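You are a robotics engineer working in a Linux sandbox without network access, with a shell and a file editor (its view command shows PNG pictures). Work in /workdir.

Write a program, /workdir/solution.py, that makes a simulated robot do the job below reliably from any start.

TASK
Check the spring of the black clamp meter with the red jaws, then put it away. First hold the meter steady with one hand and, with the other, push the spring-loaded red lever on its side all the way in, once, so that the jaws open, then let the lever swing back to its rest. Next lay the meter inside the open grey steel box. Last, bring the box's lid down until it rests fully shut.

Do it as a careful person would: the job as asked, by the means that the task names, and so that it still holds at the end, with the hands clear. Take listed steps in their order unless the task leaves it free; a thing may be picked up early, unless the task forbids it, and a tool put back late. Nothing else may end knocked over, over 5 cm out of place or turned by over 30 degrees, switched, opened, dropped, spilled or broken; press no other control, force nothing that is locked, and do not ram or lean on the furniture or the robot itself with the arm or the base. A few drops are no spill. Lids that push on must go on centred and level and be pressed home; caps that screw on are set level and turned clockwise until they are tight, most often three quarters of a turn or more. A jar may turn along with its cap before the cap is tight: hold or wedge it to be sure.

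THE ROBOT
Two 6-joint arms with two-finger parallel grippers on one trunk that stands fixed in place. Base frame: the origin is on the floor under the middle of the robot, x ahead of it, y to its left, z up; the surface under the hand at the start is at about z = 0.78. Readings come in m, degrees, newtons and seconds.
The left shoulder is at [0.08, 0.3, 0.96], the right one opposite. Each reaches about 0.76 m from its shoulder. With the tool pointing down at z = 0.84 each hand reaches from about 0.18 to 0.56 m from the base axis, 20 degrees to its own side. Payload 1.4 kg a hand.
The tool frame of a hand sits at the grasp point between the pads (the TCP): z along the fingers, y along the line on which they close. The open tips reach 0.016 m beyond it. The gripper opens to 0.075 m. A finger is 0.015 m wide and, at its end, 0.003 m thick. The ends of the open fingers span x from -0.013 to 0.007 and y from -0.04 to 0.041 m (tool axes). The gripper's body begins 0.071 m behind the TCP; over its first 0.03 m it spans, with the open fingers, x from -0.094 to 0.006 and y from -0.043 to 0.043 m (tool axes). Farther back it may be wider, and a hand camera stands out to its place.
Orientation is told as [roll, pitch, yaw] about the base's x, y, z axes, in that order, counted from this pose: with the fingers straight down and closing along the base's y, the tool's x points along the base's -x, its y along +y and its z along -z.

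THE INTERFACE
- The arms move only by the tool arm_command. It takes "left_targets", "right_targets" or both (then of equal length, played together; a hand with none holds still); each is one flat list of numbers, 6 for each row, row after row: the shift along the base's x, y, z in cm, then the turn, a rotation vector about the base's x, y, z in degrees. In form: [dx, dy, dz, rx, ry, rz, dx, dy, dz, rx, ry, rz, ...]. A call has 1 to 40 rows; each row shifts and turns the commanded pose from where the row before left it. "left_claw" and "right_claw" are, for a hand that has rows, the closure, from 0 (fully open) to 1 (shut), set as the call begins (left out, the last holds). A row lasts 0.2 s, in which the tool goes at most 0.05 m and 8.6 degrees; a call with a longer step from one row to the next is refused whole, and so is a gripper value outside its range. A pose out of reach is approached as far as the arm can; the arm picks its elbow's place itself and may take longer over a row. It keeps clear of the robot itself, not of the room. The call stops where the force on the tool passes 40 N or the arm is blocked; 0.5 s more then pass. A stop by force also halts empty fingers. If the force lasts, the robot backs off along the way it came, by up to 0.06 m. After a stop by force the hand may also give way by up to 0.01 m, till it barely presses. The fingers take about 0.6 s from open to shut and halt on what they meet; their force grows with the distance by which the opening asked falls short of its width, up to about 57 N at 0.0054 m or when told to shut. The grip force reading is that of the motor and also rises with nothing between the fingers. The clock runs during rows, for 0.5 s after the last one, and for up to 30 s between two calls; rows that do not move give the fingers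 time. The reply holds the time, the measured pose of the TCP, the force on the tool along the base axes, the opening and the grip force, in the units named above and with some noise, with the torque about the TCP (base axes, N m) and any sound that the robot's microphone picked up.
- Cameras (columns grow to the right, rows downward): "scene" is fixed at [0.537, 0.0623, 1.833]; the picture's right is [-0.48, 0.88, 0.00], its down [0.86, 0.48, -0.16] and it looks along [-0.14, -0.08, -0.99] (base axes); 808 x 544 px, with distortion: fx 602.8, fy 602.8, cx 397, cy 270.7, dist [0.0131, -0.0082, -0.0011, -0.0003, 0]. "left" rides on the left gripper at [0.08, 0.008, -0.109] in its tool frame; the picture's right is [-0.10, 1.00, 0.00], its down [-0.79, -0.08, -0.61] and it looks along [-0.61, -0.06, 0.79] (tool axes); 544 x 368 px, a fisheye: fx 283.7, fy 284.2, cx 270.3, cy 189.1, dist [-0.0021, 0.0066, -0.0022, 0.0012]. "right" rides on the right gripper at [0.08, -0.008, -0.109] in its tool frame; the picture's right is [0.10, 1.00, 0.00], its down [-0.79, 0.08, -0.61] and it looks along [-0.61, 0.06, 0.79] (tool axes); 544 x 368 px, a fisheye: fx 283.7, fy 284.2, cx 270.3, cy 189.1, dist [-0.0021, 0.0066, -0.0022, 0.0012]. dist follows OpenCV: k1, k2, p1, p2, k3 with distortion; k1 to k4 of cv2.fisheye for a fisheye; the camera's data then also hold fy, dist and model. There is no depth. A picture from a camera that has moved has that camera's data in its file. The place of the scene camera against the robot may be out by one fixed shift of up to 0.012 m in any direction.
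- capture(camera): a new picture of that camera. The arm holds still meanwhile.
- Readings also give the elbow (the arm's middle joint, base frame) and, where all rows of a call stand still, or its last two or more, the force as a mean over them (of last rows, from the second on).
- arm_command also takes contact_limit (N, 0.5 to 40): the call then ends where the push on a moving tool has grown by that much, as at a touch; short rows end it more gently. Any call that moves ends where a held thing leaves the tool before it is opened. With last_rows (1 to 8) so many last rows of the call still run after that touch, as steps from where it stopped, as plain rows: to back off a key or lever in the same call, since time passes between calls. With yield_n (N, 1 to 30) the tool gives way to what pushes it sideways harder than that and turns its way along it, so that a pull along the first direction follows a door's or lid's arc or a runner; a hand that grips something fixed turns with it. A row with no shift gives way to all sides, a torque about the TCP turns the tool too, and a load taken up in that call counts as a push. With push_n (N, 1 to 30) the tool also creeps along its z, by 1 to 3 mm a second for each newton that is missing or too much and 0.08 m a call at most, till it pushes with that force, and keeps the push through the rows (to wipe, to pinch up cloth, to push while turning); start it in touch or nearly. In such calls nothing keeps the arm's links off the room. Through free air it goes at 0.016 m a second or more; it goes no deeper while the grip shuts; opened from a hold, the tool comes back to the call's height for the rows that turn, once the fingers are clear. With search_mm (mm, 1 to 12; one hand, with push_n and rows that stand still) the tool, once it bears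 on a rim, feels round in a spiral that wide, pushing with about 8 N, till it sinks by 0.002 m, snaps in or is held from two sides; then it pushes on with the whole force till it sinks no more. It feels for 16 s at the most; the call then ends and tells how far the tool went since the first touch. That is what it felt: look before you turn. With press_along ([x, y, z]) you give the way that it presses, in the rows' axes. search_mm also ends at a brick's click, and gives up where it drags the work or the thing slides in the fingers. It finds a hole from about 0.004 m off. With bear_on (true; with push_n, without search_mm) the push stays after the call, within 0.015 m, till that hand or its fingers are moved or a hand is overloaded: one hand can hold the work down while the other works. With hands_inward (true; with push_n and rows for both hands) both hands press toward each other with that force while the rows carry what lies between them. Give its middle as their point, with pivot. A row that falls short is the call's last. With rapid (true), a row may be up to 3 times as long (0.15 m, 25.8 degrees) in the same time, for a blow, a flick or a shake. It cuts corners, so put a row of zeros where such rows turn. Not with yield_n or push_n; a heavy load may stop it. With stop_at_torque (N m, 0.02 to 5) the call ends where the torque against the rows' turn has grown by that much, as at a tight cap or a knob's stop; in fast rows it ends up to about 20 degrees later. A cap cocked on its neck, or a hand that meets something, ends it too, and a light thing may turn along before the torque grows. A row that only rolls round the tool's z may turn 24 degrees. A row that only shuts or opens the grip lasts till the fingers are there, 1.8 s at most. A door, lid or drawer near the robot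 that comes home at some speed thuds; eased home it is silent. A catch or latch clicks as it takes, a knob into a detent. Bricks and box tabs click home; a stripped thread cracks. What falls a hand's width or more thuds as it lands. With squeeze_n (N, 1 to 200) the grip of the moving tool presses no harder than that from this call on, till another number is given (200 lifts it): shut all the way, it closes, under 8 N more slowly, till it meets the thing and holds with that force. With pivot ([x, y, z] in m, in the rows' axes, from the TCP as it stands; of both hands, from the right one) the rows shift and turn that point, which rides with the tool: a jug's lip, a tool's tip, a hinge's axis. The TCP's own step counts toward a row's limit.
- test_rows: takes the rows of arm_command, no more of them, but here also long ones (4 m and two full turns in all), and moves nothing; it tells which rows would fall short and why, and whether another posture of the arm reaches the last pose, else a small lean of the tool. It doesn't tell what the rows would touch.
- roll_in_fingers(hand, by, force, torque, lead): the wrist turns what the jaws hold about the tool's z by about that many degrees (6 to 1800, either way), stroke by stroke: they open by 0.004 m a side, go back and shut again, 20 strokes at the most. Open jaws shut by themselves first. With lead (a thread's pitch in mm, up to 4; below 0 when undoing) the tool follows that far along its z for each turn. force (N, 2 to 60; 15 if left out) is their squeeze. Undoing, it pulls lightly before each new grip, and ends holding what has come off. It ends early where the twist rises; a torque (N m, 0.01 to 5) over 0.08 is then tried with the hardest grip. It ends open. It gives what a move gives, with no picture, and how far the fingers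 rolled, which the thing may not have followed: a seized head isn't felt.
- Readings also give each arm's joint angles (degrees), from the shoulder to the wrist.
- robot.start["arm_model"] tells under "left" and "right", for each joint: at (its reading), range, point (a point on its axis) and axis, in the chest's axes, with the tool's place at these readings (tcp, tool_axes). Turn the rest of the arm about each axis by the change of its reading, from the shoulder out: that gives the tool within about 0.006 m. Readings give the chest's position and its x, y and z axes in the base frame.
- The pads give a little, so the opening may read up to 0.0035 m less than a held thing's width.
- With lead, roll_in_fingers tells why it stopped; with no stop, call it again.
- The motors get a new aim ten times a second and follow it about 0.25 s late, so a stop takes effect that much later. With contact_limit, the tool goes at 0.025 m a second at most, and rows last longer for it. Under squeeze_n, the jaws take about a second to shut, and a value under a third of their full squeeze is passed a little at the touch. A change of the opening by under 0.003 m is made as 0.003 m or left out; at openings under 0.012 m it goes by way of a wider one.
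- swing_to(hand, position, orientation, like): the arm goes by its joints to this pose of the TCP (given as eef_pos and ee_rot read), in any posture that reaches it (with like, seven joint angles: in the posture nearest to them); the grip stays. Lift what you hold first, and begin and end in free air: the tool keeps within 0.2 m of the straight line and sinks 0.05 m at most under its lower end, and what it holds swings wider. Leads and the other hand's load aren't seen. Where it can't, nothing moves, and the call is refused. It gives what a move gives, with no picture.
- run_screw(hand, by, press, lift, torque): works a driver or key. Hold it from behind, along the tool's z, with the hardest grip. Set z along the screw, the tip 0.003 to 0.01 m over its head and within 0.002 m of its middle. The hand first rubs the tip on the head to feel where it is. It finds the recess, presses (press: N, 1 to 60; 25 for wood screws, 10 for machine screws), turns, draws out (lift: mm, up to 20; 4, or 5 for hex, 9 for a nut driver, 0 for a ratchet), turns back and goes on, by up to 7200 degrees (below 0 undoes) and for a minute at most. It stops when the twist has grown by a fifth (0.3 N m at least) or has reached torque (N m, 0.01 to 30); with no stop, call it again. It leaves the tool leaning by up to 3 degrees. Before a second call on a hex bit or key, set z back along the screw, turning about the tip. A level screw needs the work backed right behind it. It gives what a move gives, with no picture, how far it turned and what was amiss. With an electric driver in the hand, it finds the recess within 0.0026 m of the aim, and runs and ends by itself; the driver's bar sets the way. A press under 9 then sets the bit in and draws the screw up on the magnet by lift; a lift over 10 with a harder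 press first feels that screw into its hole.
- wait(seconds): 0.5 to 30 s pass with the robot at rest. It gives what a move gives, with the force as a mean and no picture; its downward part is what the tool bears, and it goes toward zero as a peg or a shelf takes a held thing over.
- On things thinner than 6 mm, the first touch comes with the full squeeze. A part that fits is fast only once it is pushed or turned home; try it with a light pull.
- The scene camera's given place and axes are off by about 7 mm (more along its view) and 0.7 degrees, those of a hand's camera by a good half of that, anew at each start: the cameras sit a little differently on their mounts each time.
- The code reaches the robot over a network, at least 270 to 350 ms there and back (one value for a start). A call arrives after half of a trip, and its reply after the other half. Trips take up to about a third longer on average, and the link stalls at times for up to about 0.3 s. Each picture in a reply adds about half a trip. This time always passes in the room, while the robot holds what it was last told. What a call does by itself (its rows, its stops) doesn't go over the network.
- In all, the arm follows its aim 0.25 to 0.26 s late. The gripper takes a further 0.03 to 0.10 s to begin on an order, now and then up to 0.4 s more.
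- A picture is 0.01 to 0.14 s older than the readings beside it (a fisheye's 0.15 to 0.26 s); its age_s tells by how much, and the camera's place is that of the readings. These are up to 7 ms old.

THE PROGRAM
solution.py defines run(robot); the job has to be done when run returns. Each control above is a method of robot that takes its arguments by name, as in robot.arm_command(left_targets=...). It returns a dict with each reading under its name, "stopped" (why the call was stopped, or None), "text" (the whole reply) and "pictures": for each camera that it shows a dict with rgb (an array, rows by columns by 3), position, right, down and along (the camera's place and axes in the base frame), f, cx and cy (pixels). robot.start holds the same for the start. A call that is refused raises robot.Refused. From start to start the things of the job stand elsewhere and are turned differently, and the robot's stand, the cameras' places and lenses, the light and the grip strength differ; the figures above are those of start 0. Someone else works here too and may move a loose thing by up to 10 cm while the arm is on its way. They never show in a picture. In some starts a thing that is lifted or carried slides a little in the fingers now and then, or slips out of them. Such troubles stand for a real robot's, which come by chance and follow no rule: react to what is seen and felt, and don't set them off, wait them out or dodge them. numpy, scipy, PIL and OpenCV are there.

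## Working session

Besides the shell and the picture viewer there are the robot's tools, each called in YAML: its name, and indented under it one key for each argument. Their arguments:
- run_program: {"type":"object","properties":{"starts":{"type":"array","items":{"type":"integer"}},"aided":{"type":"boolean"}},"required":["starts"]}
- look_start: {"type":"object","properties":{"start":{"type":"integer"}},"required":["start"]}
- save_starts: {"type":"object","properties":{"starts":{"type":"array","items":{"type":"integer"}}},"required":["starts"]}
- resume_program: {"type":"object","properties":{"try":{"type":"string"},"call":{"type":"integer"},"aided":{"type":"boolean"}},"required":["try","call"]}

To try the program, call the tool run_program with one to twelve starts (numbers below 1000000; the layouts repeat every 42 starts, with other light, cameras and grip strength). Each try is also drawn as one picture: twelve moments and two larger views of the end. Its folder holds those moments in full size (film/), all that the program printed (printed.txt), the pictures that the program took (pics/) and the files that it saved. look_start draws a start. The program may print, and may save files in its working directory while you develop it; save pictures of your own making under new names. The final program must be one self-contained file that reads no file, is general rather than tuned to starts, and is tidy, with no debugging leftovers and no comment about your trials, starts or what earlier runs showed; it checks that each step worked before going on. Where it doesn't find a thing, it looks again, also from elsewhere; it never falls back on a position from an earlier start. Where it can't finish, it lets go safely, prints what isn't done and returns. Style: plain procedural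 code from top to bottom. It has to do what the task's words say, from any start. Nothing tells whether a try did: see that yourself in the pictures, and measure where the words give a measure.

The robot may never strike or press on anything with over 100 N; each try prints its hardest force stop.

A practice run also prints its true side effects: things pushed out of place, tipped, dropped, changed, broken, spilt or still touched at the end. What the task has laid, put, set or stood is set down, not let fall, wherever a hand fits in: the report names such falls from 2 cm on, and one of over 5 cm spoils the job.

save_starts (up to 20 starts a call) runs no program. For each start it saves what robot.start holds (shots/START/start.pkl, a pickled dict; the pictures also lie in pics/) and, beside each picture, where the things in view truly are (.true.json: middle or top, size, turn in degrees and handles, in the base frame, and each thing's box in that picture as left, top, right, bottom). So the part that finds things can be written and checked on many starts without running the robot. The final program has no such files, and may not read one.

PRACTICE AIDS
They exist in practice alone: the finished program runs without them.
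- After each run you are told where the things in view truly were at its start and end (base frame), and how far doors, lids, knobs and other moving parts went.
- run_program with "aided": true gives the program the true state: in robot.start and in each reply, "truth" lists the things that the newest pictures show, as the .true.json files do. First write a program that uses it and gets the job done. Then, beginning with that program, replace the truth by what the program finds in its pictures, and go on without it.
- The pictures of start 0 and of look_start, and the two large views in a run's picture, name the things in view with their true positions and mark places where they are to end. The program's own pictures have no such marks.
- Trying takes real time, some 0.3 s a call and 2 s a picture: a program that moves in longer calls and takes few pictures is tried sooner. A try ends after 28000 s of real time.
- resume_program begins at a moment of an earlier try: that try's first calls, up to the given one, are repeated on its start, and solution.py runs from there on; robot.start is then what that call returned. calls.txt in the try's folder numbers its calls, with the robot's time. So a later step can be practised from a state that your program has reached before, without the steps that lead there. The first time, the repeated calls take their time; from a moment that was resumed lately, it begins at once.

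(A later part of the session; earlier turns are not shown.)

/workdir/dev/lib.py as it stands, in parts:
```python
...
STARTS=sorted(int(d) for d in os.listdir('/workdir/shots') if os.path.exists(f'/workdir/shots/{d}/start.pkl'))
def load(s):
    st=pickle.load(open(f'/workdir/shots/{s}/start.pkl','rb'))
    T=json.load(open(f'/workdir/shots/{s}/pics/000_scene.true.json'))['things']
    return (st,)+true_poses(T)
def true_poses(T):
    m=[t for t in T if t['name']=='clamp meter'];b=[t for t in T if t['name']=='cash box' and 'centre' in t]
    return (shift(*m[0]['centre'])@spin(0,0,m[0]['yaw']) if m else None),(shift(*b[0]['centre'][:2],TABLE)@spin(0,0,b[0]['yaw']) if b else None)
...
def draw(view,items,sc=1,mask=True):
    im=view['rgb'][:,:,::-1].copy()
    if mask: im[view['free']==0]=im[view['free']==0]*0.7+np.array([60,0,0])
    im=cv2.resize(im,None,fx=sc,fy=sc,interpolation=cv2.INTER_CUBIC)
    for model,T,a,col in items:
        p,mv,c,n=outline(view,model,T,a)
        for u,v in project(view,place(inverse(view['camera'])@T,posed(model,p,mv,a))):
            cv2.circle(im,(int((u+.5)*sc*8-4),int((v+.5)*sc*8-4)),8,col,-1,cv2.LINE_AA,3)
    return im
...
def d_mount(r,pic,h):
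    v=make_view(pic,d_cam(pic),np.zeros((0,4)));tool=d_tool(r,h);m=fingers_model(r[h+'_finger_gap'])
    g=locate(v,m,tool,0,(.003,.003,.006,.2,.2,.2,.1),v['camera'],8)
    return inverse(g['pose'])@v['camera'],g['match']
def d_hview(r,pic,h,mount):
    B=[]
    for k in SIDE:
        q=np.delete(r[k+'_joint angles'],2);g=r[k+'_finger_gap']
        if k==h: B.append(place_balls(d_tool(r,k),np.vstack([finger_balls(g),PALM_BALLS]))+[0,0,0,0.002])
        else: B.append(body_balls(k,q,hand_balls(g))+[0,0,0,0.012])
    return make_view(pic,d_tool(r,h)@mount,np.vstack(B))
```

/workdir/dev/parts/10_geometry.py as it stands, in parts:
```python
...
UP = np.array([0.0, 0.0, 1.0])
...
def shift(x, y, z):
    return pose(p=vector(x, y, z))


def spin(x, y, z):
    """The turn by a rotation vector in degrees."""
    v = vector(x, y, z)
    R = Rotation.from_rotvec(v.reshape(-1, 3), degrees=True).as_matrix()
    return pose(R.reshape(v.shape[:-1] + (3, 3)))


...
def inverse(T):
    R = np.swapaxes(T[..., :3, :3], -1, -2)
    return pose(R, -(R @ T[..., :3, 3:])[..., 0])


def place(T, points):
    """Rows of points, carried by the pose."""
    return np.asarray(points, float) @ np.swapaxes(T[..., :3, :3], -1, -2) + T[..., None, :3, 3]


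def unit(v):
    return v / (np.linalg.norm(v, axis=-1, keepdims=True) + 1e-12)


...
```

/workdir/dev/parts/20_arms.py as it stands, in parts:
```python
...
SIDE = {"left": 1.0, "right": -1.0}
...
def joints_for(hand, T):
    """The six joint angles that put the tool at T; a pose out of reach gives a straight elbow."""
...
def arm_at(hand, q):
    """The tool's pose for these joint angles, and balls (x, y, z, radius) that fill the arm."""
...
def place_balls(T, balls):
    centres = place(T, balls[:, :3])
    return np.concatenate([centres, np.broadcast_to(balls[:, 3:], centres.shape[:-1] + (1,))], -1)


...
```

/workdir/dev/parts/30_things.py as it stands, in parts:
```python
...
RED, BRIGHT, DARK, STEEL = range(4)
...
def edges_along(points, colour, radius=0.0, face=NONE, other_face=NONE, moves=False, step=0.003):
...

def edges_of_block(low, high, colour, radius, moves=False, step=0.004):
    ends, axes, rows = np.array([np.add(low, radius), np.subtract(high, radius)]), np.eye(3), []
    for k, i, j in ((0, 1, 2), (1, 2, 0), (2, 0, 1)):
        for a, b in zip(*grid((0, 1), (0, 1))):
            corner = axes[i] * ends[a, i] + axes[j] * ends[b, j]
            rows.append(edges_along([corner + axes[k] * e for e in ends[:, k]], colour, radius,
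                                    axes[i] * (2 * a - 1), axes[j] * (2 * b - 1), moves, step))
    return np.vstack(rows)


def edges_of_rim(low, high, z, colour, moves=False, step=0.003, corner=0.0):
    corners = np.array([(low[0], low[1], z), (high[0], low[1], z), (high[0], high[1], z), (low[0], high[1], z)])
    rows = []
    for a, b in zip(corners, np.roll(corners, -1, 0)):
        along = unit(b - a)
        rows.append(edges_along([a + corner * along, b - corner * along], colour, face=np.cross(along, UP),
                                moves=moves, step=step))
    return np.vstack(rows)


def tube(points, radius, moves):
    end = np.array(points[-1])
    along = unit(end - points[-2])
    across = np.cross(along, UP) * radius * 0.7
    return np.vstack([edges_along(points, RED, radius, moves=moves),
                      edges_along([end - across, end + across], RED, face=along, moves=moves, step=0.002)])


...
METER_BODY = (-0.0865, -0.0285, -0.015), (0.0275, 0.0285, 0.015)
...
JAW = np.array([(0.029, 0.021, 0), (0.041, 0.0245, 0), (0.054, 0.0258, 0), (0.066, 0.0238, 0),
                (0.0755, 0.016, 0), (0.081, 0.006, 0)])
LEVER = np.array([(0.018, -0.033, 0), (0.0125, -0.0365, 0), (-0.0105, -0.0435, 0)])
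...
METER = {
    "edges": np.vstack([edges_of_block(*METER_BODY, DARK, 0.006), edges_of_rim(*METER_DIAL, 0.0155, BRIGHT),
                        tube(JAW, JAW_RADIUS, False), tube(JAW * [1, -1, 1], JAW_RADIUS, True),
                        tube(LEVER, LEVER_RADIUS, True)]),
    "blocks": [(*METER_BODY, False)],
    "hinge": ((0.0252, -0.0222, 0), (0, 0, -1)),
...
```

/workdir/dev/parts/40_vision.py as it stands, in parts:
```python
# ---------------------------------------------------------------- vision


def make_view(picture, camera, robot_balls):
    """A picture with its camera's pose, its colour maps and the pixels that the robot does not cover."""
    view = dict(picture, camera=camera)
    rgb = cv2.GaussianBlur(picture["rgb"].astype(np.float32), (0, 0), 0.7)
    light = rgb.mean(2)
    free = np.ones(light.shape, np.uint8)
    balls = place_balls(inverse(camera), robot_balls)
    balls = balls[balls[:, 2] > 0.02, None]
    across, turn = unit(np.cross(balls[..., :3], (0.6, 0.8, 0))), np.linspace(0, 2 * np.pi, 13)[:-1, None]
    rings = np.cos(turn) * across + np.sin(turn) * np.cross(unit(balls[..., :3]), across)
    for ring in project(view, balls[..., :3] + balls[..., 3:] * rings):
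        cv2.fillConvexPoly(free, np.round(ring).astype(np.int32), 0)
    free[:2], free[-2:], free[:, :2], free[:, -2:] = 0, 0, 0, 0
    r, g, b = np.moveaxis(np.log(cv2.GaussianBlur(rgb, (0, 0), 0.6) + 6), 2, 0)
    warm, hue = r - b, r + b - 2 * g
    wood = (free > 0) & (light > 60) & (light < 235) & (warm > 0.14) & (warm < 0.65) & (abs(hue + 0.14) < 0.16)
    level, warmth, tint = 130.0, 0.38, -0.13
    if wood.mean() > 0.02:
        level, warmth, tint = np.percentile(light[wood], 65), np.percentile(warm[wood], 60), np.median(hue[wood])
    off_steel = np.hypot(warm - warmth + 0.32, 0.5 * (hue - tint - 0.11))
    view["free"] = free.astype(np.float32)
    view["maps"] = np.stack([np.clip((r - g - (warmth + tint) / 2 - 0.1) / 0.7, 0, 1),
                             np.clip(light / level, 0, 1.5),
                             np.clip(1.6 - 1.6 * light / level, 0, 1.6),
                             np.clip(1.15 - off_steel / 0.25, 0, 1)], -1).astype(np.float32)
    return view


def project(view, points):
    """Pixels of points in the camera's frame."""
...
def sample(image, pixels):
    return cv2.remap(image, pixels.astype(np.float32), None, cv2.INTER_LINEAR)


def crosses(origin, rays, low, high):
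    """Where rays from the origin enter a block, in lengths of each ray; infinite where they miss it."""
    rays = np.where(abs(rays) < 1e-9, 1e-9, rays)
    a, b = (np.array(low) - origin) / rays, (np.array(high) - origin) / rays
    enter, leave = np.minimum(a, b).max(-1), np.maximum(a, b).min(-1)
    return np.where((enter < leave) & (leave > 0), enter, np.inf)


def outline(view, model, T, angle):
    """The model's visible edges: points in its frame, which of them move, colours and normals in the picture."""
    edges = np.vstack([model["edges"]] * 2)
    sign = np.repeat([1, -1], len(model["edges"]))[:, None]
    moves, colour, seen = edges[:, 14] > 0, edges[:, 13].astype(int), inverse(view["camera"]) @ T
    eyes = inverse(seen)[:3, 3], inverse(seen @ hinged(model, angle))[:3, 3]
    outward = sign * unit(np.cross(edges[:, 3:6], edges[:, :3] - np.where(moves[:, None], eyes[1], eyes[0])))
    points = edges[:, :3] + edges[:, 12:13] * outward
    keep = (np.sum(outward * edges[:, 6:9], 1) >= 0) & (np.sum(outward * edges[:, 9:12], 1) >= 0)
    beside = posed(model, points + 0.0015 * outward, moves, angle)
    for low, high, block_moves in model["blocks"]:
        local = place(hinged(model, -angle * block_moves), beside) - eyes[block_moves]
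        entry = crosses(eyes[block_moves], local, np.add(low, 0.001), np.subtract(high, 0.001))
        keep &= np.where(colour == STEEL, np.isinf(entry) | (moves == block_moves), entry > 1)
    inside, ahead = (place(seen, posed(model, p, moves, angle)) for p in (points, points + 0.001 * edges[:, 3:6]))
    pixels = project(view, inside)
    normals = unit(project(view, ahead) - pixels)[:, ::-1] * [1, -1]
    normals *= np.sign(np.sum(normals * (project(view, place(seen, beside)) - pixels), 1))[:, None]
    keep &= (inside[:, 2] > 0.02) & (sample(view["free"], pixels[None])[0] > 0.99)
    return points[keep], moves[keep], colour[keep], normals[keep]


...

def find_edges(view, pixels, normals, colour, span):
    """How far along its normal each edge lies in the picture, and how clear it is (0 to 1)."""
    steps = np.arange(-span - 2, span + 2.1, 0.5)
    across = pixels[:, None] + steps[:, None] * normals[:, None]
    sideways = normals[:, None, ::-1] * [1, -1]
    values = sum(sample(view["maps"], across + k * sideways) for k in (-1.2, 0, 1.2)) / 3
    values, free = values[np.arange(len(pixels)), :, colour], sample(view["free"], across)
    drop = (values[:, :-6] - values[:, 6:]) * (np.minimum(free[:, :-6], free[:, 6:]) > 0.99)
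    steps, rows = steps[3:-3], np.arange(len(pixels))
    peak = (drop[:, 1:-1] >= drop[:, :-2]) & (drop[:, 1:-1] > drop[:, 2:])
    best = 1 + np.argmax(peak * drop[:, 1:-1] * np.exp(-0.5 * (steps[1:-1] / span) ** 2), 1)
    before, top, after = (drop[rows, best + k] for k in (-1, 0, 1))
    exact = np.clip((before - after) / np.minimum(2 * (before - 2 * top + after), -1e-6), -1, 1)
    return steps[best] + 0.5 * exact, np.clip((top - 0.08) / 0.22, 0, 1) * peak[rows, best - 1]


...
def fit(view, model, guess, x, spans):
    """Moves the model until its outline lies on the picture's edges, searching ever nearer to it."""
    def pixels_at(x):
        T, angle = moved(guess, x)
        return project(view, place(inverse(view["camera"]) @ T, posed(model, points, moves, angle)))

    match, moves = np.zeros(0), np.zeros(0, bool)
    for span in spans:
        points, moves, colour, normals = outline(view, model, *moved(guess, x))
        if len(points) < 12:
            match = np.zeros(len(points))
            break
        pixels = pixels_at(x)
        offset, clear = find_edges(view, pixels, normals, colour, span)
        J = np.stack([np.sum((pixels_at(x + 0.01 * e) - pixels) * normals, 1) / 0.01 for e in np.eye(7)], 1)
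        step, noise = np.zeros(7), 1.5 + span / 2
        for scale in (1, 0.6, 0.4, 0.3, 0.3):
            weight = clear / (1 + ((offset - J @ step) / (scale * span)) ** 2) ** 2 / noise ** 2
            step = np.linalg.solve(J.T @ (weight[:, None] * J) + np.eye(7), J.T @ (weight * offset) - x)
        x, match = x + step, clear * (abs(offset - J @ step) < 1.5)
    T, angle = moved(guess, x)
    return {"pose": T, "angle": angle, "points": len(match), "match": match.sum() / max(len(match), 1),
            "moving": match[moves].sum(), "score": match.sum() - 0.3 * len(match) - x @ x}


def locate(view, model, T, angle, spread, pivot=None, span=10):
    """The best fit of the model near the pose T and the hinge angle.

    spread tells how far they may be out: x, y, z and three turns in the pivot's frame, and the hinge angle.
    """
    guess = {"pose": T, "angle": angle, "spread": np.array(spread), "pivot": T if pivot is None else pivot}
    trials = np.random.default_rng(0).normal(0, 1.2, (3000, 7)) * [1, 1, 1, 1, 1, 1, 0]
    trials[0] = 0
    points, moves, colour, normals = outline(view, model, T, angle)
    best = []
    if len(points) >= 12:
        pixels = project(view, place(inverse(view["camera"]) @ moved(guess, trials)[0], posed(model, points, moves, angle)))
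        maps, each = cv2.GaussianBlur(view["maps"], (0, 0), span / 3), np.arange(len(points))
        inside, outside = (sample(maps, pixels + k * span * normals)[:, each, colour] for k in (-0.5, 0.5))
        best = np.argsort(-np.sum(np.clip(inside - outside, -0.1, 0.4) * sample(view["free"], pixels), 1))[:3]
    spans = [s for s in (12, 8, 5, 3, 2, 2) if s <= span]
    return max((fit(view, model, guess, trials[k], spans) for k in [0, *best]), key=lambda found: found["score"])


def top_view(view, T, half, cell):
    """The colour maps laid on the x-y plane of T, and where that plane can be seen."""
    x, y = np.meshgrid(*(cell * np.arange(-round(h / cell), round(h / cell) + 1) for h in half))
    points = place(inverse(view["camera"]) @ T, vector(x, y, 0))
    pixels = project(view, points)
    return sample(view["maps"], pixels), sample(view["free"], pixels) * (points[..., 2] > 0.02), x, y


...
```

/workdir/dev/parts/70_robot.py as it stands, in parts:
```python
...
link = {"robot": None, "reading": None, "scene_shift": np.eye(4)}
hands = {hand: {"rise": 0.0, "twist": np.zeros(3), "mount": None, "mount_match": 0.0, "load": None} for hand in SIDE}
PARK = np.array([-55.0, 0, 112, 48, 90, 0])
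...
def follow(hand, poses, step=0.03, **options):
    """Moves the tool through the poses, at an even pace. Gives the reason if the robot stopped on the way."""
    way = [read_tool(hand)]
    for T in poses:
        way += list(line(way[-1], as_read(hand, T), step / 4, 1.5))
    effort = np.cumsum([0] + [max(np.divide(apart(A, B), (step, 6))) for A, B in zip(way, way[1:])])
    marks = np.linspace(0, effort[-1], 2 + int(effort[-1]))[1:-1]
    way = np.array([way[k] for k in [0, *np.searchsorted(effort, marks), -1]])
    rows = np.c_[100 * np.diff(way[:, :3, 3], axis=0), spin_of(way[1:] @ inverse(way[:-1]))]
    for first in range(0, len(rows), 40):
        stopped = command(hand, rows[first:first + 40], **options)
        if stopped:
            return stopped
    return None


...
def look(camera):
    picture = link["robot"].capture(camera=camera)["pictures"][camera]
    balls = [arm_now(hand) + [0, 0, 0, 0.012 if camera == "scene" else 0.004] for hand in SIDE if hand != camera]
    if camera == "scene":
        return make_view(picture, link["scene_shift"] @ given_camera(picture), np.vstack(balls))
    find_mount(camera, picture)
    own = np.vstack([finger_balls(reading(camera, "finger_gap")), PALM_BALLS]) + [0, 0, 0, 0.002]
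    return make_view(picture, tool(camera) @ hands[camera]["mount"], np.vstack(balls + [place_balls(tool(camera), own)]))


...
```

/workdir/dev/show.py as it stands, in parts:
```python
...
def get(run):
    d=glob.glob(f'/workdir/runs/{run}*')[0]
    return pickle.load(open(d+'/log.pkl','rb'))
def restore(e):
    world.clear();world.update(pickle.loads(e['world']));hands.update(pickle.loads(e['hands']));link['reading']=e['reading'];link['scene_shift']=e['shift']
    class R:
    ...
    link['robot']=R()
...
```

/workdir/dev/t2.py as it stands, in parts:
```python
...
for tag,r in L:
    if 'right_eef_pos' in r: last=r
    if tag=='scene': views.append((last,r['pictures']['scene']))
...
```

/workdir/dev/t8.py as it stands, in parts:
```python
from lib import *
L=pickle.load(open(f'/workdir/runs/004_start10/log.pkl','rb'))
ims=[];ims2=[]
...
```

View /workdir/view/c1.png

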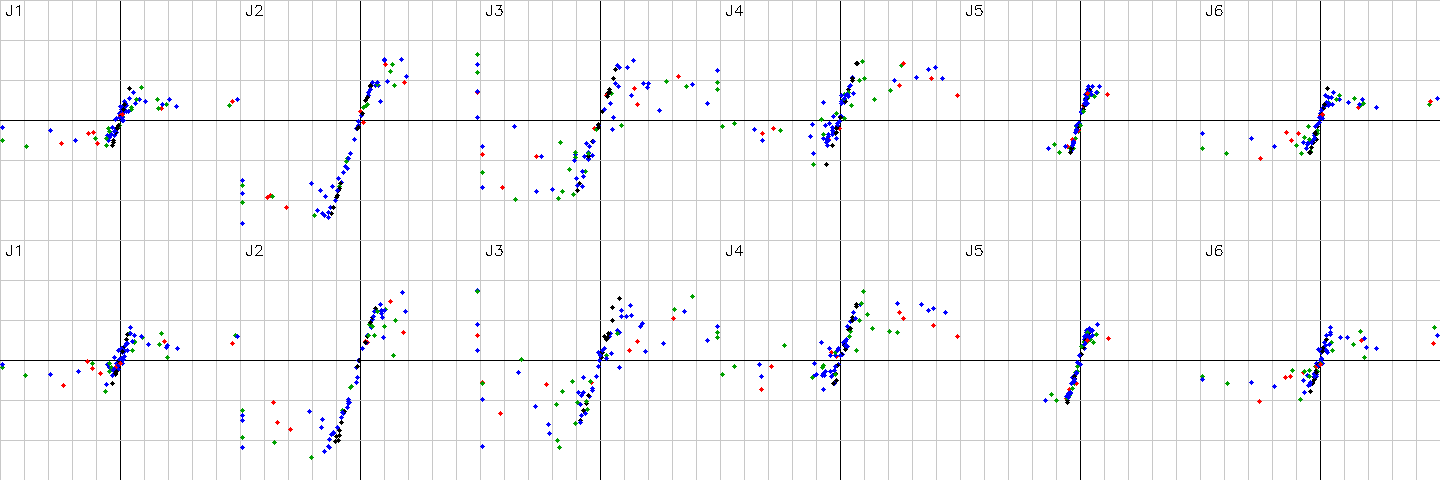

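```bash
cd /workdir/dev; python - <<'E'
s=open('parts/40_vision.py').read()
s=s.replace('''its colour maps and the pixels that the robot does not cover."""''','''its colour maps and, for each pixel, how far off the robot shows in it."""''')
a=s.index('    free = np.ones(');b=s.index('    r, g, b = ')
s=s[:a]+'''    reach = np.full(light.shape, FAR, np.float32)
    balls = place_balls(inverse(camera), robot_balls)
    balls = balls[balls[:, 2] > 0.02, None]
    across, turn = unit(np.cross(balls[..., :3], (0.6, 0.8, 0))), np.linspace(0, 2 * np.pi, 13)[:-1, None]
    rings = np.cos(turn) * across + np.sin(turn) * np.cross(unit(balls[..., :3]), across)
    rings, distances = project(view, balls[..., :3] + balls[..., 3:] * rings), np.linalg.norm(balls[:, 0, :3], axis=1)
    for k in np.argsort(-distances):
        cv2.fillConvexPoly(reach, np.round(rings[k]).astype(np.int32), float(distances[k]))
    reach[:2], reach[-2:], reach[:, :2], reach[:, -2:] = 0, 0, 0, 0
'''+s[b:]
s=s.replace('wood = (free > 0) &','wood = (reach == FAR) &').replace('''    view["free"] = free.astype(np.float32)
''','''    view["reach"], view["wood"] = reach, wood.astype(np.float32)
''')
s=s.replace('''# ---------------------------------------------------------------- vision

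''','''# ---------------------------------------------------------------- vision

FAR = 5.0

''')
s=s.replace('''def crosses(''','''def shows(view, pixels, distance=FAR - 1):
    """Whether the pixels are in the picture and clear of the robot up to that distance."""
    return cv2.remap(view["reach"], pixels.astype(np.float32), None, cv2.INTER_NEAREST) > distance


def crosses(''')
s=s.replace('''    """The model's visible edges: points in its frame, which of them move, colours and normals in the picture."""''','''    """The model's visible edges: points in its frame, which move, colours, normals in the picture, free distance.

    A dark or grey edge does not show against the robot either.
    """''')
s=s.replace('''    keep &= (inside[:, 2] > 0.02) & (sample(view["free"], pixels[None])[0] > 0.99)
    return points[keep], moves[keep], colour[keep], normals[keep]''','''    distance = np.where(colour < DARK, np.linalg.norm(inside, axis=1), FAR - 1)
    keep &= (inside[:, 2] > 0.02) & shows(view, pixels[None], distance)[0]
    return points[keep], moves[keep], colour[keep], normals[keep], distance[keep]''')
s=s.replace('def find_edges(view, pixels, normals, colour, span):','def find_edges(view, pixels, normals, colour, distance, span):')
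s=s.replace('''colour], sample(view["free"], across)
    drop = (values[:, :-6] - values[:, 6:]) * (np.minimum(free[:, :-6], free[:, 6:]) > 0.99)''','''colour], shows(view, across, distance[:, None])
    drop = (values[:, :-6] - values[:, 6:]) * (free[:, :-6] & free[:, 6:])''')
s=s.replace('points, moves, colour, normals = outline','points, moves, colour, normals, distance = outline')
s=s.replace('find_edges(view, pixels, normals, colour, span)\n        J','find_edges(view, pixels, normals, colour, distance, span)\n        J')
s=s.replace('* sample(view["free"], pixels), 1))[:3]','* shows(view, pixels, distance), 1))[:3]')
s=s.replace('sample(view["free"], pixels) * (points[..., 2] > 0.02), x, y','shows(view, pixels) & (points[..., 2] > 0.02), x, y')
assert '"free"' not in s
open('parts/40_vision.py','w').write(s)
s=open('lib.py').read()
s=s.replace("im[view['free']==0]=im[view['free']==0]*0.7","im[view['reach']<FAR]=im[view['reach']<FAR]*0.7").replace("p,mv,c,n=outline","p,mv,c,n,_=outline")
open('lib.py','w').write(s)

s=open('parts/30_things.py').read()
a=s.index('def edges_of_block');b=s.index('def edges_of_rim')
s=s[:a]+'''def edges_of_body(low, high, radius):
    """The rounded edges round the top of a dark block and up its corners. Those at its foot are lost in shadow."""
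    (x0, y0, z0), (x1, y1, z1) = np.add(low, radius), np.subtract(high, radius)
    corners, rows = np.array([(x0, y0, z1), (x1, y0, z1), (x1, y1, z1), (x0, y1, z1)]), []
    for a, b in zip(corners, np.roll(corners, -1, 0)):
        along = unit(b - a)
        rows += [edges_along([a, b], DARK, radius, np.cross(along, UP), UP, step=0.004),
                 edges_along([(a[0], a[1], z0), a], DARK, radius, np.cross(along, UP), -along, step=0.004)]
    return np.vstack(rows)


'''+s[b:]
s=s.replace('edges_of_block(*METER_BODY, DARK, 0.006)','edges_of_body(*METER_BODY, 0.006)')
open('parts/30_things.py','w').write(s)

s=open('parts/70_robot.py').read()
s=s.replace('''    way = np.array([way[k] for k in [0, *np.searchsorted(effort, marks), -1]])
''','''    q = joints_for(hand, np.array([way[k] for k in [0, *np.searchsorted(effort, marks), -1]]))
    lead = [hands[hand]["lead"]]
    for change in np.diff(q, axis=0):
        lead.append(np.clip(lead[-1] + 5 * change, -JOINT_LAG, JOINT_LAG))
    hands[hand]["lead"], way = lead[-1], arm_at(hand, q + lead)[0]
''')
s=s.replace('''        if stopped:
            return stopped
    return None''','''        if stopped:
            hands[hand]["lead"] = np.zeros(6)
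            return stopped
    return None''')
s=s.replace('''hands = {hand: {"rise": 0.0, "twist": np.zeros(3), "mount": None, "mount_match": 0.0, "load": None} for hand in SIDE}''','''hands = {hand: {"rise": 0.0, "twist": np.zeros(3), "lead": np.zeros(6), "mount": None, "mount_match": 0.0,
                "load": None} for hand in SIDE}
# Friction keeps each joint this many degrees behind its aim, so the aim is set ahead by as much.
JOINT_LAG = np.array([0.2, 0.7, 0.5, 0.3, 0.3, 0.2])''')
open('parts/70_robot.py','w').write(s)
E
cat > ba.py <<'E'
from show import *
V=[]
L=get('006')
for e in L:
    if e['name']=='capture' and e['kw']['camera']!='scene':
        v=restore(e);_,v['camera'],f=max([f for f in e['fits'] if f[0]=='meter'],key=lambda f:f[2]['score']);V.append([v,f['pose']])
L=pickle.load(open(f'/workdir/runs/004_start10/log.pkl','rb'))
C=[(L[i][1],L[i][2]['pictures']['right'],true_poses(L[i][2]['truth'])[0]) for i in (5,8,11,14)]
for s in STARTS:
    st,M,B=load(s)
    if M is not None: C.append((st,st['pictures']['right'],M))
for r,p,M in C:
    v=d_hview(r,p,'right',d_mount(r,p,'right')[0])
    f=locate(v,METER,M,0,(0.008,0.008,0.006,3,3,4,0.1),shift(*r['right_eef_pos']),span=12)
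    if f['match']>0.7 and f['points']>130: V.append([v,f['pose']])
print(len(V))
names='x0 x1 hw r d0 d1 dhw dz jr lr'.split()
P0=np.r_[-0.0872,0.0275,0.029,0.006,-0.0705,-0.0295,0.0205,0.0155,0.0057,0.0042,JAW[:,:2].ravel(),LEVER[:,:2].ravel()]
sig=np.r_[1e-5,[2e-3]*9,[1e-3]*10,1e-3,1e-3,[2e-3]*6]
def model(P):
    x0,x1,hw,r,d0,d1,dhw,dz,jr,lr=P[:10];J=np.c_[P[10:22].reshape(6,2),np.zeros(6)];Lv=np.c_[P[22:].reshape(3,2),np.zeros(3)]
    body=(x0,-hw,-0.015),(x1,hw,0.015)
    return {"edges":np.vstack([edges_of_body(*body,r),edges_of_rim((d0,-dhw),(d1,dhw),dz,BRIGHT),tube(J,jr,False),tube(J*[1,-1,1],jr,True),tube(Lv,lr,True)]),"blocks":[(*body,False)],"hinge":METER['hinge']}
P=P0.copy()
for it in range(5):
    m=model(P);ms=[model(P+1e-8*e) for e in np.eye(len(P))]
    A=np.diag(1/sig**2);b=-(P-P0)/sig**2;rs=[];mt=[]
    for item in V:
        v,T=item
        f=fit(v,m,{"pose":T,"angle":0,"spread":np.array([.01,.01,.01,5,5,5,.01]),"pivot":T},np.zeros(7),(3,2,2));item[1]=T=f['pose'];mt.append(f['match'])
        p,mv,c,n,d=outline(v,m,T,0);S=inverse(v['camera'])@T
        px=project(v,place(S,p));off,cl=find_edges(v,px,n,c,d,3)
        w=cl/(1+(off/1.2)**2)**2/0.7**2
        try: Jp=np.stack([np.sum((project(v,place(S,outline(v,k,T,0)[0]))-px)*n,1)/1e-8 for k in ms],1)
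        except ValueError: continue
        Jx=np.stack([np.sum((project(v,place(S@shift(*e[:3]*1e-6)@spin(*e[3:]*1e-4),p))-px)*n,1) for e in np.eye(6)],1)*1e4
        W=np.sqrt(w)[:,None];Q,_=np.linalg.qr(Jx*W);Jr=Jp*W;Jr-=Q@(Q.T@Jr);r=off*W[:,0];r-=Q@(Q.T@r)
        A+=Jr.T@Jr;b+=Jr.T@r;rs.append(np.sqrt(np.sum(w*off**2)/w.sum()))
    # scale: the jaws' outer width
    g=np.zeros(len(P));g[15]=1;g[8]=1;A+=np.outer(g,g)/1e-5**2;b+=g*(0.0325-g@P)/1e-5**2
    P=P+np.linalg.solve(A,b);print(it,np.mean(rs),np.mean(mt))
print(dict(zip(names,np.round(P[:10]*1000,1))));print(P[10:].reshape(-1,2)*1000);print(np.round(mt,2))
E
python ba.py
```

```text
37
0 0.38491193240775706 0.9041402
1 0.35562515807085526 0.91023946
2 0.30420170012955994 0.9196594
3 0.3000353864144964 0.92165333
4 0.2983841058509466 0.92197573
{'x0': np.float64(-87.2), 'x1': np.float64(28.3), 'hw': np.float64(29.8), 'r': np.float64(7.0), 'd0': np.float64(-70.6), 'd1': np.float64(-29.2), 'dhw': np.float64(20.7), 'dz': np.float64(15.3), 'jr': np.float64(5.7), 'lr': np.float64(4.2)}
[[ 28.9592  21.1547]
 [ 41.7929  25.1007]
 [ 55.7984  26.758 ]
 [ 68.7692  23.648 ]
 [ 77.3073  16.8486]
 [ 83.0335   5.4933]
 [ 17.1875 -32.2446]
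 [ 13.1438 -36.7267]
 [-11.6495 -43.9819]]
[0.96 0.95 0.93 0.95 0.79 0.68 1.   1.   0.98 0.99 0.97 0.88 0.77 0.98 0.92 0.92 0.99 1.   0.92 0.92 0.82 0.97 0.97 0.93 0.93 0.88 0.96 0.86 0.94 0.91 0.9  0.9  0.91
 0.91 0.98 0.89 0.98]
```

```bash
cd /workdir/dev; ls; wc -l parts/*.py; cat parts/10_geometry.py parts/20_arms.py parts/30_things.py
```

```text
am.py
ba.py
base.py
build.py
crop.py
debug.py
exp1.py
exp2.py
exp3.py
exp4.py
exp5.py
expcommon.py
lib.py
mont.py
parts
show.py
summ.py
t1.py
t10.py
t11.py
t12.py
t13.py
t14.py
t15.py
t2.py
t3.py
t4.py
t5.py
t6.py
t7.py
t8.py
t9.py
tile.py
   88 parts/10_geometry.py
   93 parts/20_arms.py
  104 parts/30_things.py
  237 parts/40_vision.py
  108 parts/50_clearance.py
  116 parts/60_meter_plans.py
  212 parts/70_robot.py
   38 parts/80_task.py
  996 total
"""Check the clamp meter's spring, lay the meter in the steel box and shut the lid."""
import cv2
import numpy as np
from scipy.spatial.transform import Rotation

# ---------------------------------------------------------------- geometry
# A pose is a 4 x 4 matrix; most functions here also take stacks of poses.

UP = np.array([0.0, 0.0, 1.0])
TABLE = 0.78


def pose(R=np.eye(3), p=(0, 0, 0)):
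    R, p = np.asarray(R, float), np.asarray(p, float)
    T = np.zeros(np.broadcast_shapes(R.shape[:-2], p.shape[:-1]) + (4, 4))
    T[..., :3, :3], T[..., :3, 3], T[..., 3, 3] = R, p, 1
    return T


def vector(x, y, z):
    return np.stack(np.broadcast_arrays(x, y, z), -1).astype(float)


def shift(x, y, z):
    return pose(p=vector(x, y, z))


def spin(x, y, z):
    """The turn by a rotation vector in degrees."""
    v = vector(x, y, z)
    R = Rotation.from_rotvec(v.reshape(-1, 3), degrees=True).as_matrix()
    return pose(R.reshape(v.shape[:-1] + (3, 3)))


def spin_of(T):
    return Rotation.from_matrix(T[..., :3, :3]).as_rotvec(degrees=True)


def inverse(T):
    R = np.swapaxes(T[..., :3, :3], -1, -2)
    return pose(R, -(R @ T[..., :3, 3:])[..., 0])


def place(T, points):
    """Rows of points, carried by the pose."""
    return np.asarray(points, float) @ np.swapaxes(T[..., :3, :3], -1, -2) + T[..., None, :3, 3]


def unit(v):
    return v / (np.linalg.norm(v, axis=-1, keepdims=True) + 1e-12)


def yaw_of(T):
    return np.degrees(np.arctan2(T[1, 0], T[0, 0]))


def tilt_of(T):
    return np.degrees(np.arccos(np.clip(T[2, 2], -1, 1)))


def levelled(T, z):
    return shift(T[0, 3], T[1, 3], z) @ spin(0, 0, yaw_of(T))


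def apart(A, B):
    """Distance and angle between two poses."""
    return np.linalg.norm(A[:3, 3] - B[:3, 3]), np.linalg.norm(spin_of(inverse(A) @ B))


def near(A, B, distance, angle):
    return bool(np.all(np.less(apart(A, B), (distance, angle))))


def line(A, B, step=0.02, turn=6.0):
    """Poses on the straight way from A (left out) to B."""
    distance, angle = apart(A, B)
    n = int(np.ceil(max(distance / step, angle / turn, 1e-6)))
    s = np.arange(1, n + 1)[:, None] / n
    turns = spin(*(s * spin_of(B @ inverse(A))).T)
    return pose(turns[:, :3, :3] @ A[:3, :3], A[:3, 3] + s * (B[:3, 3] - A[:3, 3]))


def grid(*axes):
    return [a.ravel() for a in np.meshgrid(*axes, indexing="ij")]


DOWN = spin(0, 180, 0)

# ---------------------------------------------------------------- the arms

SIDE = {"left": 1.0, "right": -1.0}
OTHER = {"left": "right", "right": "left"}
UPPER_ARM, FOREARM, FOREARM_BEND = 0.264, 0.2522, 13.76
WRIST, HAND_LENGTH, HAND_OFFSET = 0.074, 0.1663, 0.044
OPEN, TIP = 0.075, 0.016
# The elbow is kept bent: a nearly straight arm reads forces that are not there.
JOINT_LOW = np.array([-120.0, -75, 38, -88, 2, -118])
JOINT_HIGH = np.array([120.0, 118, 170, 88, 178, 118])


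def arm_plane(hand, azimuth):
    out = vector(np.cos(azimuth), np.sin(azimuth), 0)
    return np.array([0.06, 0.3 * SIDE[hand], 0.96]) + 0.02 * out, out, np.cross(UP, out)


def joints_for(hand, T):
    """The six joint angles that put the tool at T; a pose out of reach gives a straight elbow."""
    s, x, z = SIDE[hand], T[..., :3, 0], T[..., :3, 2]
    wrist = T[..., :3, 3] - HAND_LENGTH * z - HAND_OFFSET * x
    azimuth = np.arctan2(wrist[..., 1] - 0.3 * s, wrist[..., 0] - 0.06)
    shoulder, out, left = arm_plane(hand, azimuth)
    swing = np.arcsin(np.clip(np.sum(z * left, -1), -1, 1))
    dip = np.arctan2(np.sum(z * out, -1), z[..., 2]) % (2 * np.pi) - np.pi / 2
    a = np.sum((wrist - shoulder) * out, -1) - WRIST * np.cos(dip)
    b = (wrist - shoulder)[..., 2] + WRIST * np.sin(dip)
    bend = np.arccos(np.clip((a * a + b * b - UPPER_ARM ** 2 - FOREARM ** 2) / (2 * UPPER_ARM * FOREARM), -1, 1))
    lean = np.arctan2(a, b) - np.arctan2(FOREARM * np.sin(bend), UPPER_ARM + FOREARM * np.cos(bend))
    below = -np.sin(dip)[..., None] * out - np.cos(dip)[..., None] * UP
    roll = np.arctan2(np.sum(np.cross(below, x) * z, -1), np.sum(below * x, -1))
    q = np.degrees(np.stack([-s * azimuth, lean, bend, dip - lean - bend, s * swing, -s * roll], -1))
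    return q + [0, 0, FOREARM_BEND, 90 - FOREARM_BEND, 90, 0]


def joint_room(q):
    return np.minimum(q - JOINT_LOW, JOINT_HIGH - q).min(-1)


def arm_at(hand, q):
    """The tool's pose for these joint angles, and balls (x, y, z, radius) that fill the arm."""
    s = SIDE[hand]
    angle = np.radians(q - np.array([0, 0, FOREARM_BEND, 90 - FOREARM_BEND, 90, 0]))[..., None]
    lean, fore, dip = (angle[..., 1:k, :].sum(-2) for k in (2, 3, 4))
    swing, roll = s * angle[..., 4, :], -s * angle[..., 5, :]
    shoulder, out, left = arm_plane(hand, -s * angle[..., 0, 0])
    elbow = shoulder + UPPER_ARM * (np.sin(lean) * out + np.cos(lean) * UP)
    fore_end = elbow + FOREARM * (np.sin(fore) * out + np.cos(fore) * UP)
    ahead, below = np.cos(dip) * out - np.sin(dip) * UP, -np.sin(dip) * out - np.cos(dip) * UP
    wrist = fore_end + WRIST * ahead
    z = np.cos(swing) * ahead + np.sin(swing) * left
    x = np.cos(roll) * below + np.sin(roll) * np.cross(z, below)
    T = pose(np.stack([x, np.cross(z, x), z], -1), wrist + HAND_LENGTH * z + HAND_OFFSET * x)
    centres = [shoulder + k * (elbow - shoulder) for k in np.linspace(0.3, 1, 5)]
    centres += [elbow + k * (fore_end - elbow) for k in np.linspace(0.17, 1, 6)]
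    centres += [wrist - 0.035 * ahead - 0.03 * below, wrist - 0.035 * below, wrist - 0.068 * below]
    centres = np.stack(centres, -2)
    radii = np.broadcast_to([0.045] * 11 + [0.037] * 3, centres.shape[:-1])
    return T, np.concatenate([centres, radii[..., None]], -1)


def finger_balls(gap):
    """Balls that fill the two wedge-shaped fingers, in the tool's frame."""
    balls = []
    for z, back, thick in [(0.0145, -0.007, 0.003), (0.007, -0.014, 0.005), (0, -0.021, 0.006),
                           (-0.009, -0.029, 0.009), (-0.019, -0.038, 0.013), (-0.031, -0.052, 0.018),
                           (-0.044, -0.075, 0.025), (-0.057, -0.096, 0.031)]:
        r = thick / 2
        for x in np.linspace(back + r, 0.007 - r, 2 + int((0.007 - back - thick) / max(thick, 0.012))):
            balls += [(x, side * (gap / 2 + r), z, r) for side in (-1, 1)]
    return np.array(balls)


PALM_BALLS = np.array([(x, y, -0.077, 0.013) for x in np.linspace(-0.084, -0.004, 5)
                       for y in np.linspace(-0.034, 0.034, 4)]
                      + [(-0.044, 0, z, 0.032) for z in (-0.11, -0.138, -0.166)] + [(-0.08, 0, -0.096, 0.02)])
CAMERA_BALLS = np.array([(x, 0, -0.117, 0.009) for x in np.linspace(-0.005, 0.06, 6)] + [(0.087, 0, -0.117, 0.024)])


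def hand_balls(gap):
    return np.vstack([finger_balls(gap), PALM_BALLS, CAMERA_BALLS])


def place_balls(T, balls):
    centres = place(T, balls[:, :3])
    return np.concatenate([centres, np.broadcast_to(balls[:, 3:], centres.shape[:-1] + (1,))], -1)


def body_balls(hand, q, tool_balls):
    T, arm = arm_at(hand, q)
    return np.concatenate([place_balls(T, tool_balls), arm], -2)


# ---------------------------------------------------------------- the things
# A model holds the edges that a camera can see, the blocks that hide them and the hinge of its moving part.
# A row of edges is: point, direction, the normals of the two faces that meet there, radius, colour, moves.

RED, BRIGHT, DARK, STEEL = range(4)
NONE = (0, 0, 0)


def edges_along(points, colour, radius=0.0, face=NONE, other_face=NONE, moves=False, step=0.003):
    rows = []
    for a, b in zip(np.array(points[:-1], float), np.array(points[1:], float)):
        n = max(1, round(np.linalg.norm(b - a) / step))
        rows += [np.r_[a + (b - a) * (k + 0.5) / n, unit(b - a), face, other_face, radius, colour, moves]
                 for k in range(n)]
    return np.array(rows)


def edges_of_body(low, high, radius):
    """The rounded edges round the top of a dark block and up its corners. Those at its foot are lost in shadow."""
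    (x0, y0, z0), (x1, y1, z1) = np.add(low, radius), np.subtract(high, radius)
    corners, rows = np.array([(x0, y0, z1), (x1, y0, z1), (x1, y1, z1), (x0, y1, z1)]), []
    for a, b in zip(corners, np.roll(corners, -1, 0)):
        along = unit(b - a)
        rows += [edges_along([a, b], DARK, radius, np.cross(along, UP), UP, step=0.004),
                 edges_along([(a[0], a[1], z0), a], DARK, radius, np.cross(along, UP), -along, step=0.004)]
    return np.vstack(rows)


def edges_of_rim(low, high, z, colour, moves=False, step=0.003, corner=0.0):
    corners = np.array([(low[0], low[1], z), (high[0], low[1], z), (high[0], high[1], z), (low[0], high[1], z)])
    rows = []
    for a, b in zip(corners, np.roll(corners, -1, 0)):
        along = unit(b - a)
        rows.append(edges_along([a + corner * along, b - corner * along], colour, face=np.cross(along, UP),
                                moves=moves, step=step))
    return np.vstack(rows)


def tube(points, radius, moves):
    end = np.array(points[-1])
    along = unit(end - points[-2])
    across = np.cross(along, UP) * radius * 0.7
    return np.vstack([edges_along(points, RED, radius, moves=moves),
                      edges_along([end - across, end + across], RED, face=along, moves=moves, step=0.002)])


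# The meter's frame: origin in its middle, x toward the jaws, the lever on the side of -y.
METER_BODY = (-0.0865, -0.0285, -0.015), (0.0275, 0.0285, 0.015)
METER_DIAL = (-0.0705, -0.0205, 0.0155), (-0.0295, 0.0205, 0.0155)
JAW = np.array([(0.029, 0.021, 0), (0.041, 0.0245, 0), (0.054, 0.0258, 0), (0.066, 0.0238, 0),
                (0.0755, 0.016, 0), (0.081, 0.006, 0)])
LEVER = np.array([(0.018, -0.033, 0), (0.0125, -0.0365, 0), (-0.0105, -0.0435, 0)])
JAW_RADIUS, LEVER_RADIUS, LEVER_TRAVEL = 0.0057, 0.0042, 24.0
METER_Z = TABLE + 0.015
METER = {
    "edges": np.vstack([edges_of_body(*METER_BODY, 0.006), edges_of_rim(*METER_DIAL, 0.0155, BRIGHT),
                        tube(JAW, JAW_RADIUS, False), tube(JAW * [1, -1, 1], JAW_RADIUS, True),
                        tube(LEVER, LEVER_RADIUS, True)]),
    "blocks": [(*METER_BODY, False)],
    "hinge": ((0.0252, -0.0222, 0), (0, 0, -1)),
}

# The box's frame: origin under its middle, x along the hinge, y toward it. The lid is given shut.
# Its outer walls mirror the bench, so the rims are the edges to go by.
BOX_BASE = (-0.124, -0.083, 0), (0.124, 0.083, 0.053)
BOX_LID = (-0.124, -0.083, 0.054), (0.124, 0.083, 0.078)
LID_OPEN = 105.0


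def box_edges():
    (x, y, rim), top = np.abs(BOX_LID[0]), BOX_LID[1][2]
    lid_sides = [edges_along([(side * x, -y, rim), (side * x, -y, top)], STEEL, face=(side, 0, 0), moves=True,
                             step=0.006) for side in (-1, 1)]
    lid_sides += [edges_along([(side * x, 0.004 - y, rim), (side * x, y - 0.004, rim)], STEEL, face=(side, 0, 0),
                              moves=True, step=0.006) for side in (-1, 1)]
    lid_front = [edges_along([(0.005 - x, -y, z), (x - 0.005, -y, z)], STEEL, face=(0, -1, 0),
                             other_face=(0, 0, up), moves=True, step=0.006) for z, up in ((rim, -1), (top, 1))]
    return np.vstack([edges_of_rim(*BOX_BASE, BOX_BASE[1][2], STEEL, step=0.006, corner=0.005)] + lid_sides + lid_front)


BOX = {"edges": box_edges(), "blocks": [(*BOX_BASE, False), (*BOX_LID, True)], "hinge": ((0, 0.086, 0.054), (-1, 0, 0))}

# A finger's outer edge, inner edge and end as the hand's own camera sees them, counted from its pad.
FINGER_OUTER = np.array([(0.007, 0.0027, 0.0122), (0.007, 0.0046, 0), (0.007, 0.007, -0.013),
                         (0.007, 0.0137, -0.029), (0.007, 0.0204, -0.044)])
FINGER_INNER = np.array([(0.004, 0.0001, 0.015), (-0.007, 0.0003, 0.015), (-0.02, 0.0006, 0), (-0.04, 0.0012, -0.027)])
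FINGER_END = np.array([(0.007, 0.0008, 0.0143), (0.007, 0.0023, 0.0143)])


def fingers_model(gap):
    edges = []
    for side in (-1, 1):
        outer, inner, end = ((p + [0, gap / 2, 0]) * [1, side, 1] for p in (FINGER_OUTER, FINGER_INNER, FINGER_END))
        edges += [edges_along(outer, DARK, face=(0, side, 0)), edges_along(inner, DARK, face=(0, -side, 0)),
                  edges_along(end, DARK, face=UP, step=0.0003)]
    return {"edges": np.vstack(edges), "blocks": [], "hinge": (NONE, UP)}


def hinged(model, angle):
    """The pose of the model's moving part at this angle, in the model's frame."""
    point, axis = model["hinge"]
    return shift(*point) @ spin(*(np.multiply(angle, a) for a in axis)) @ inverse(shift(*point))
```

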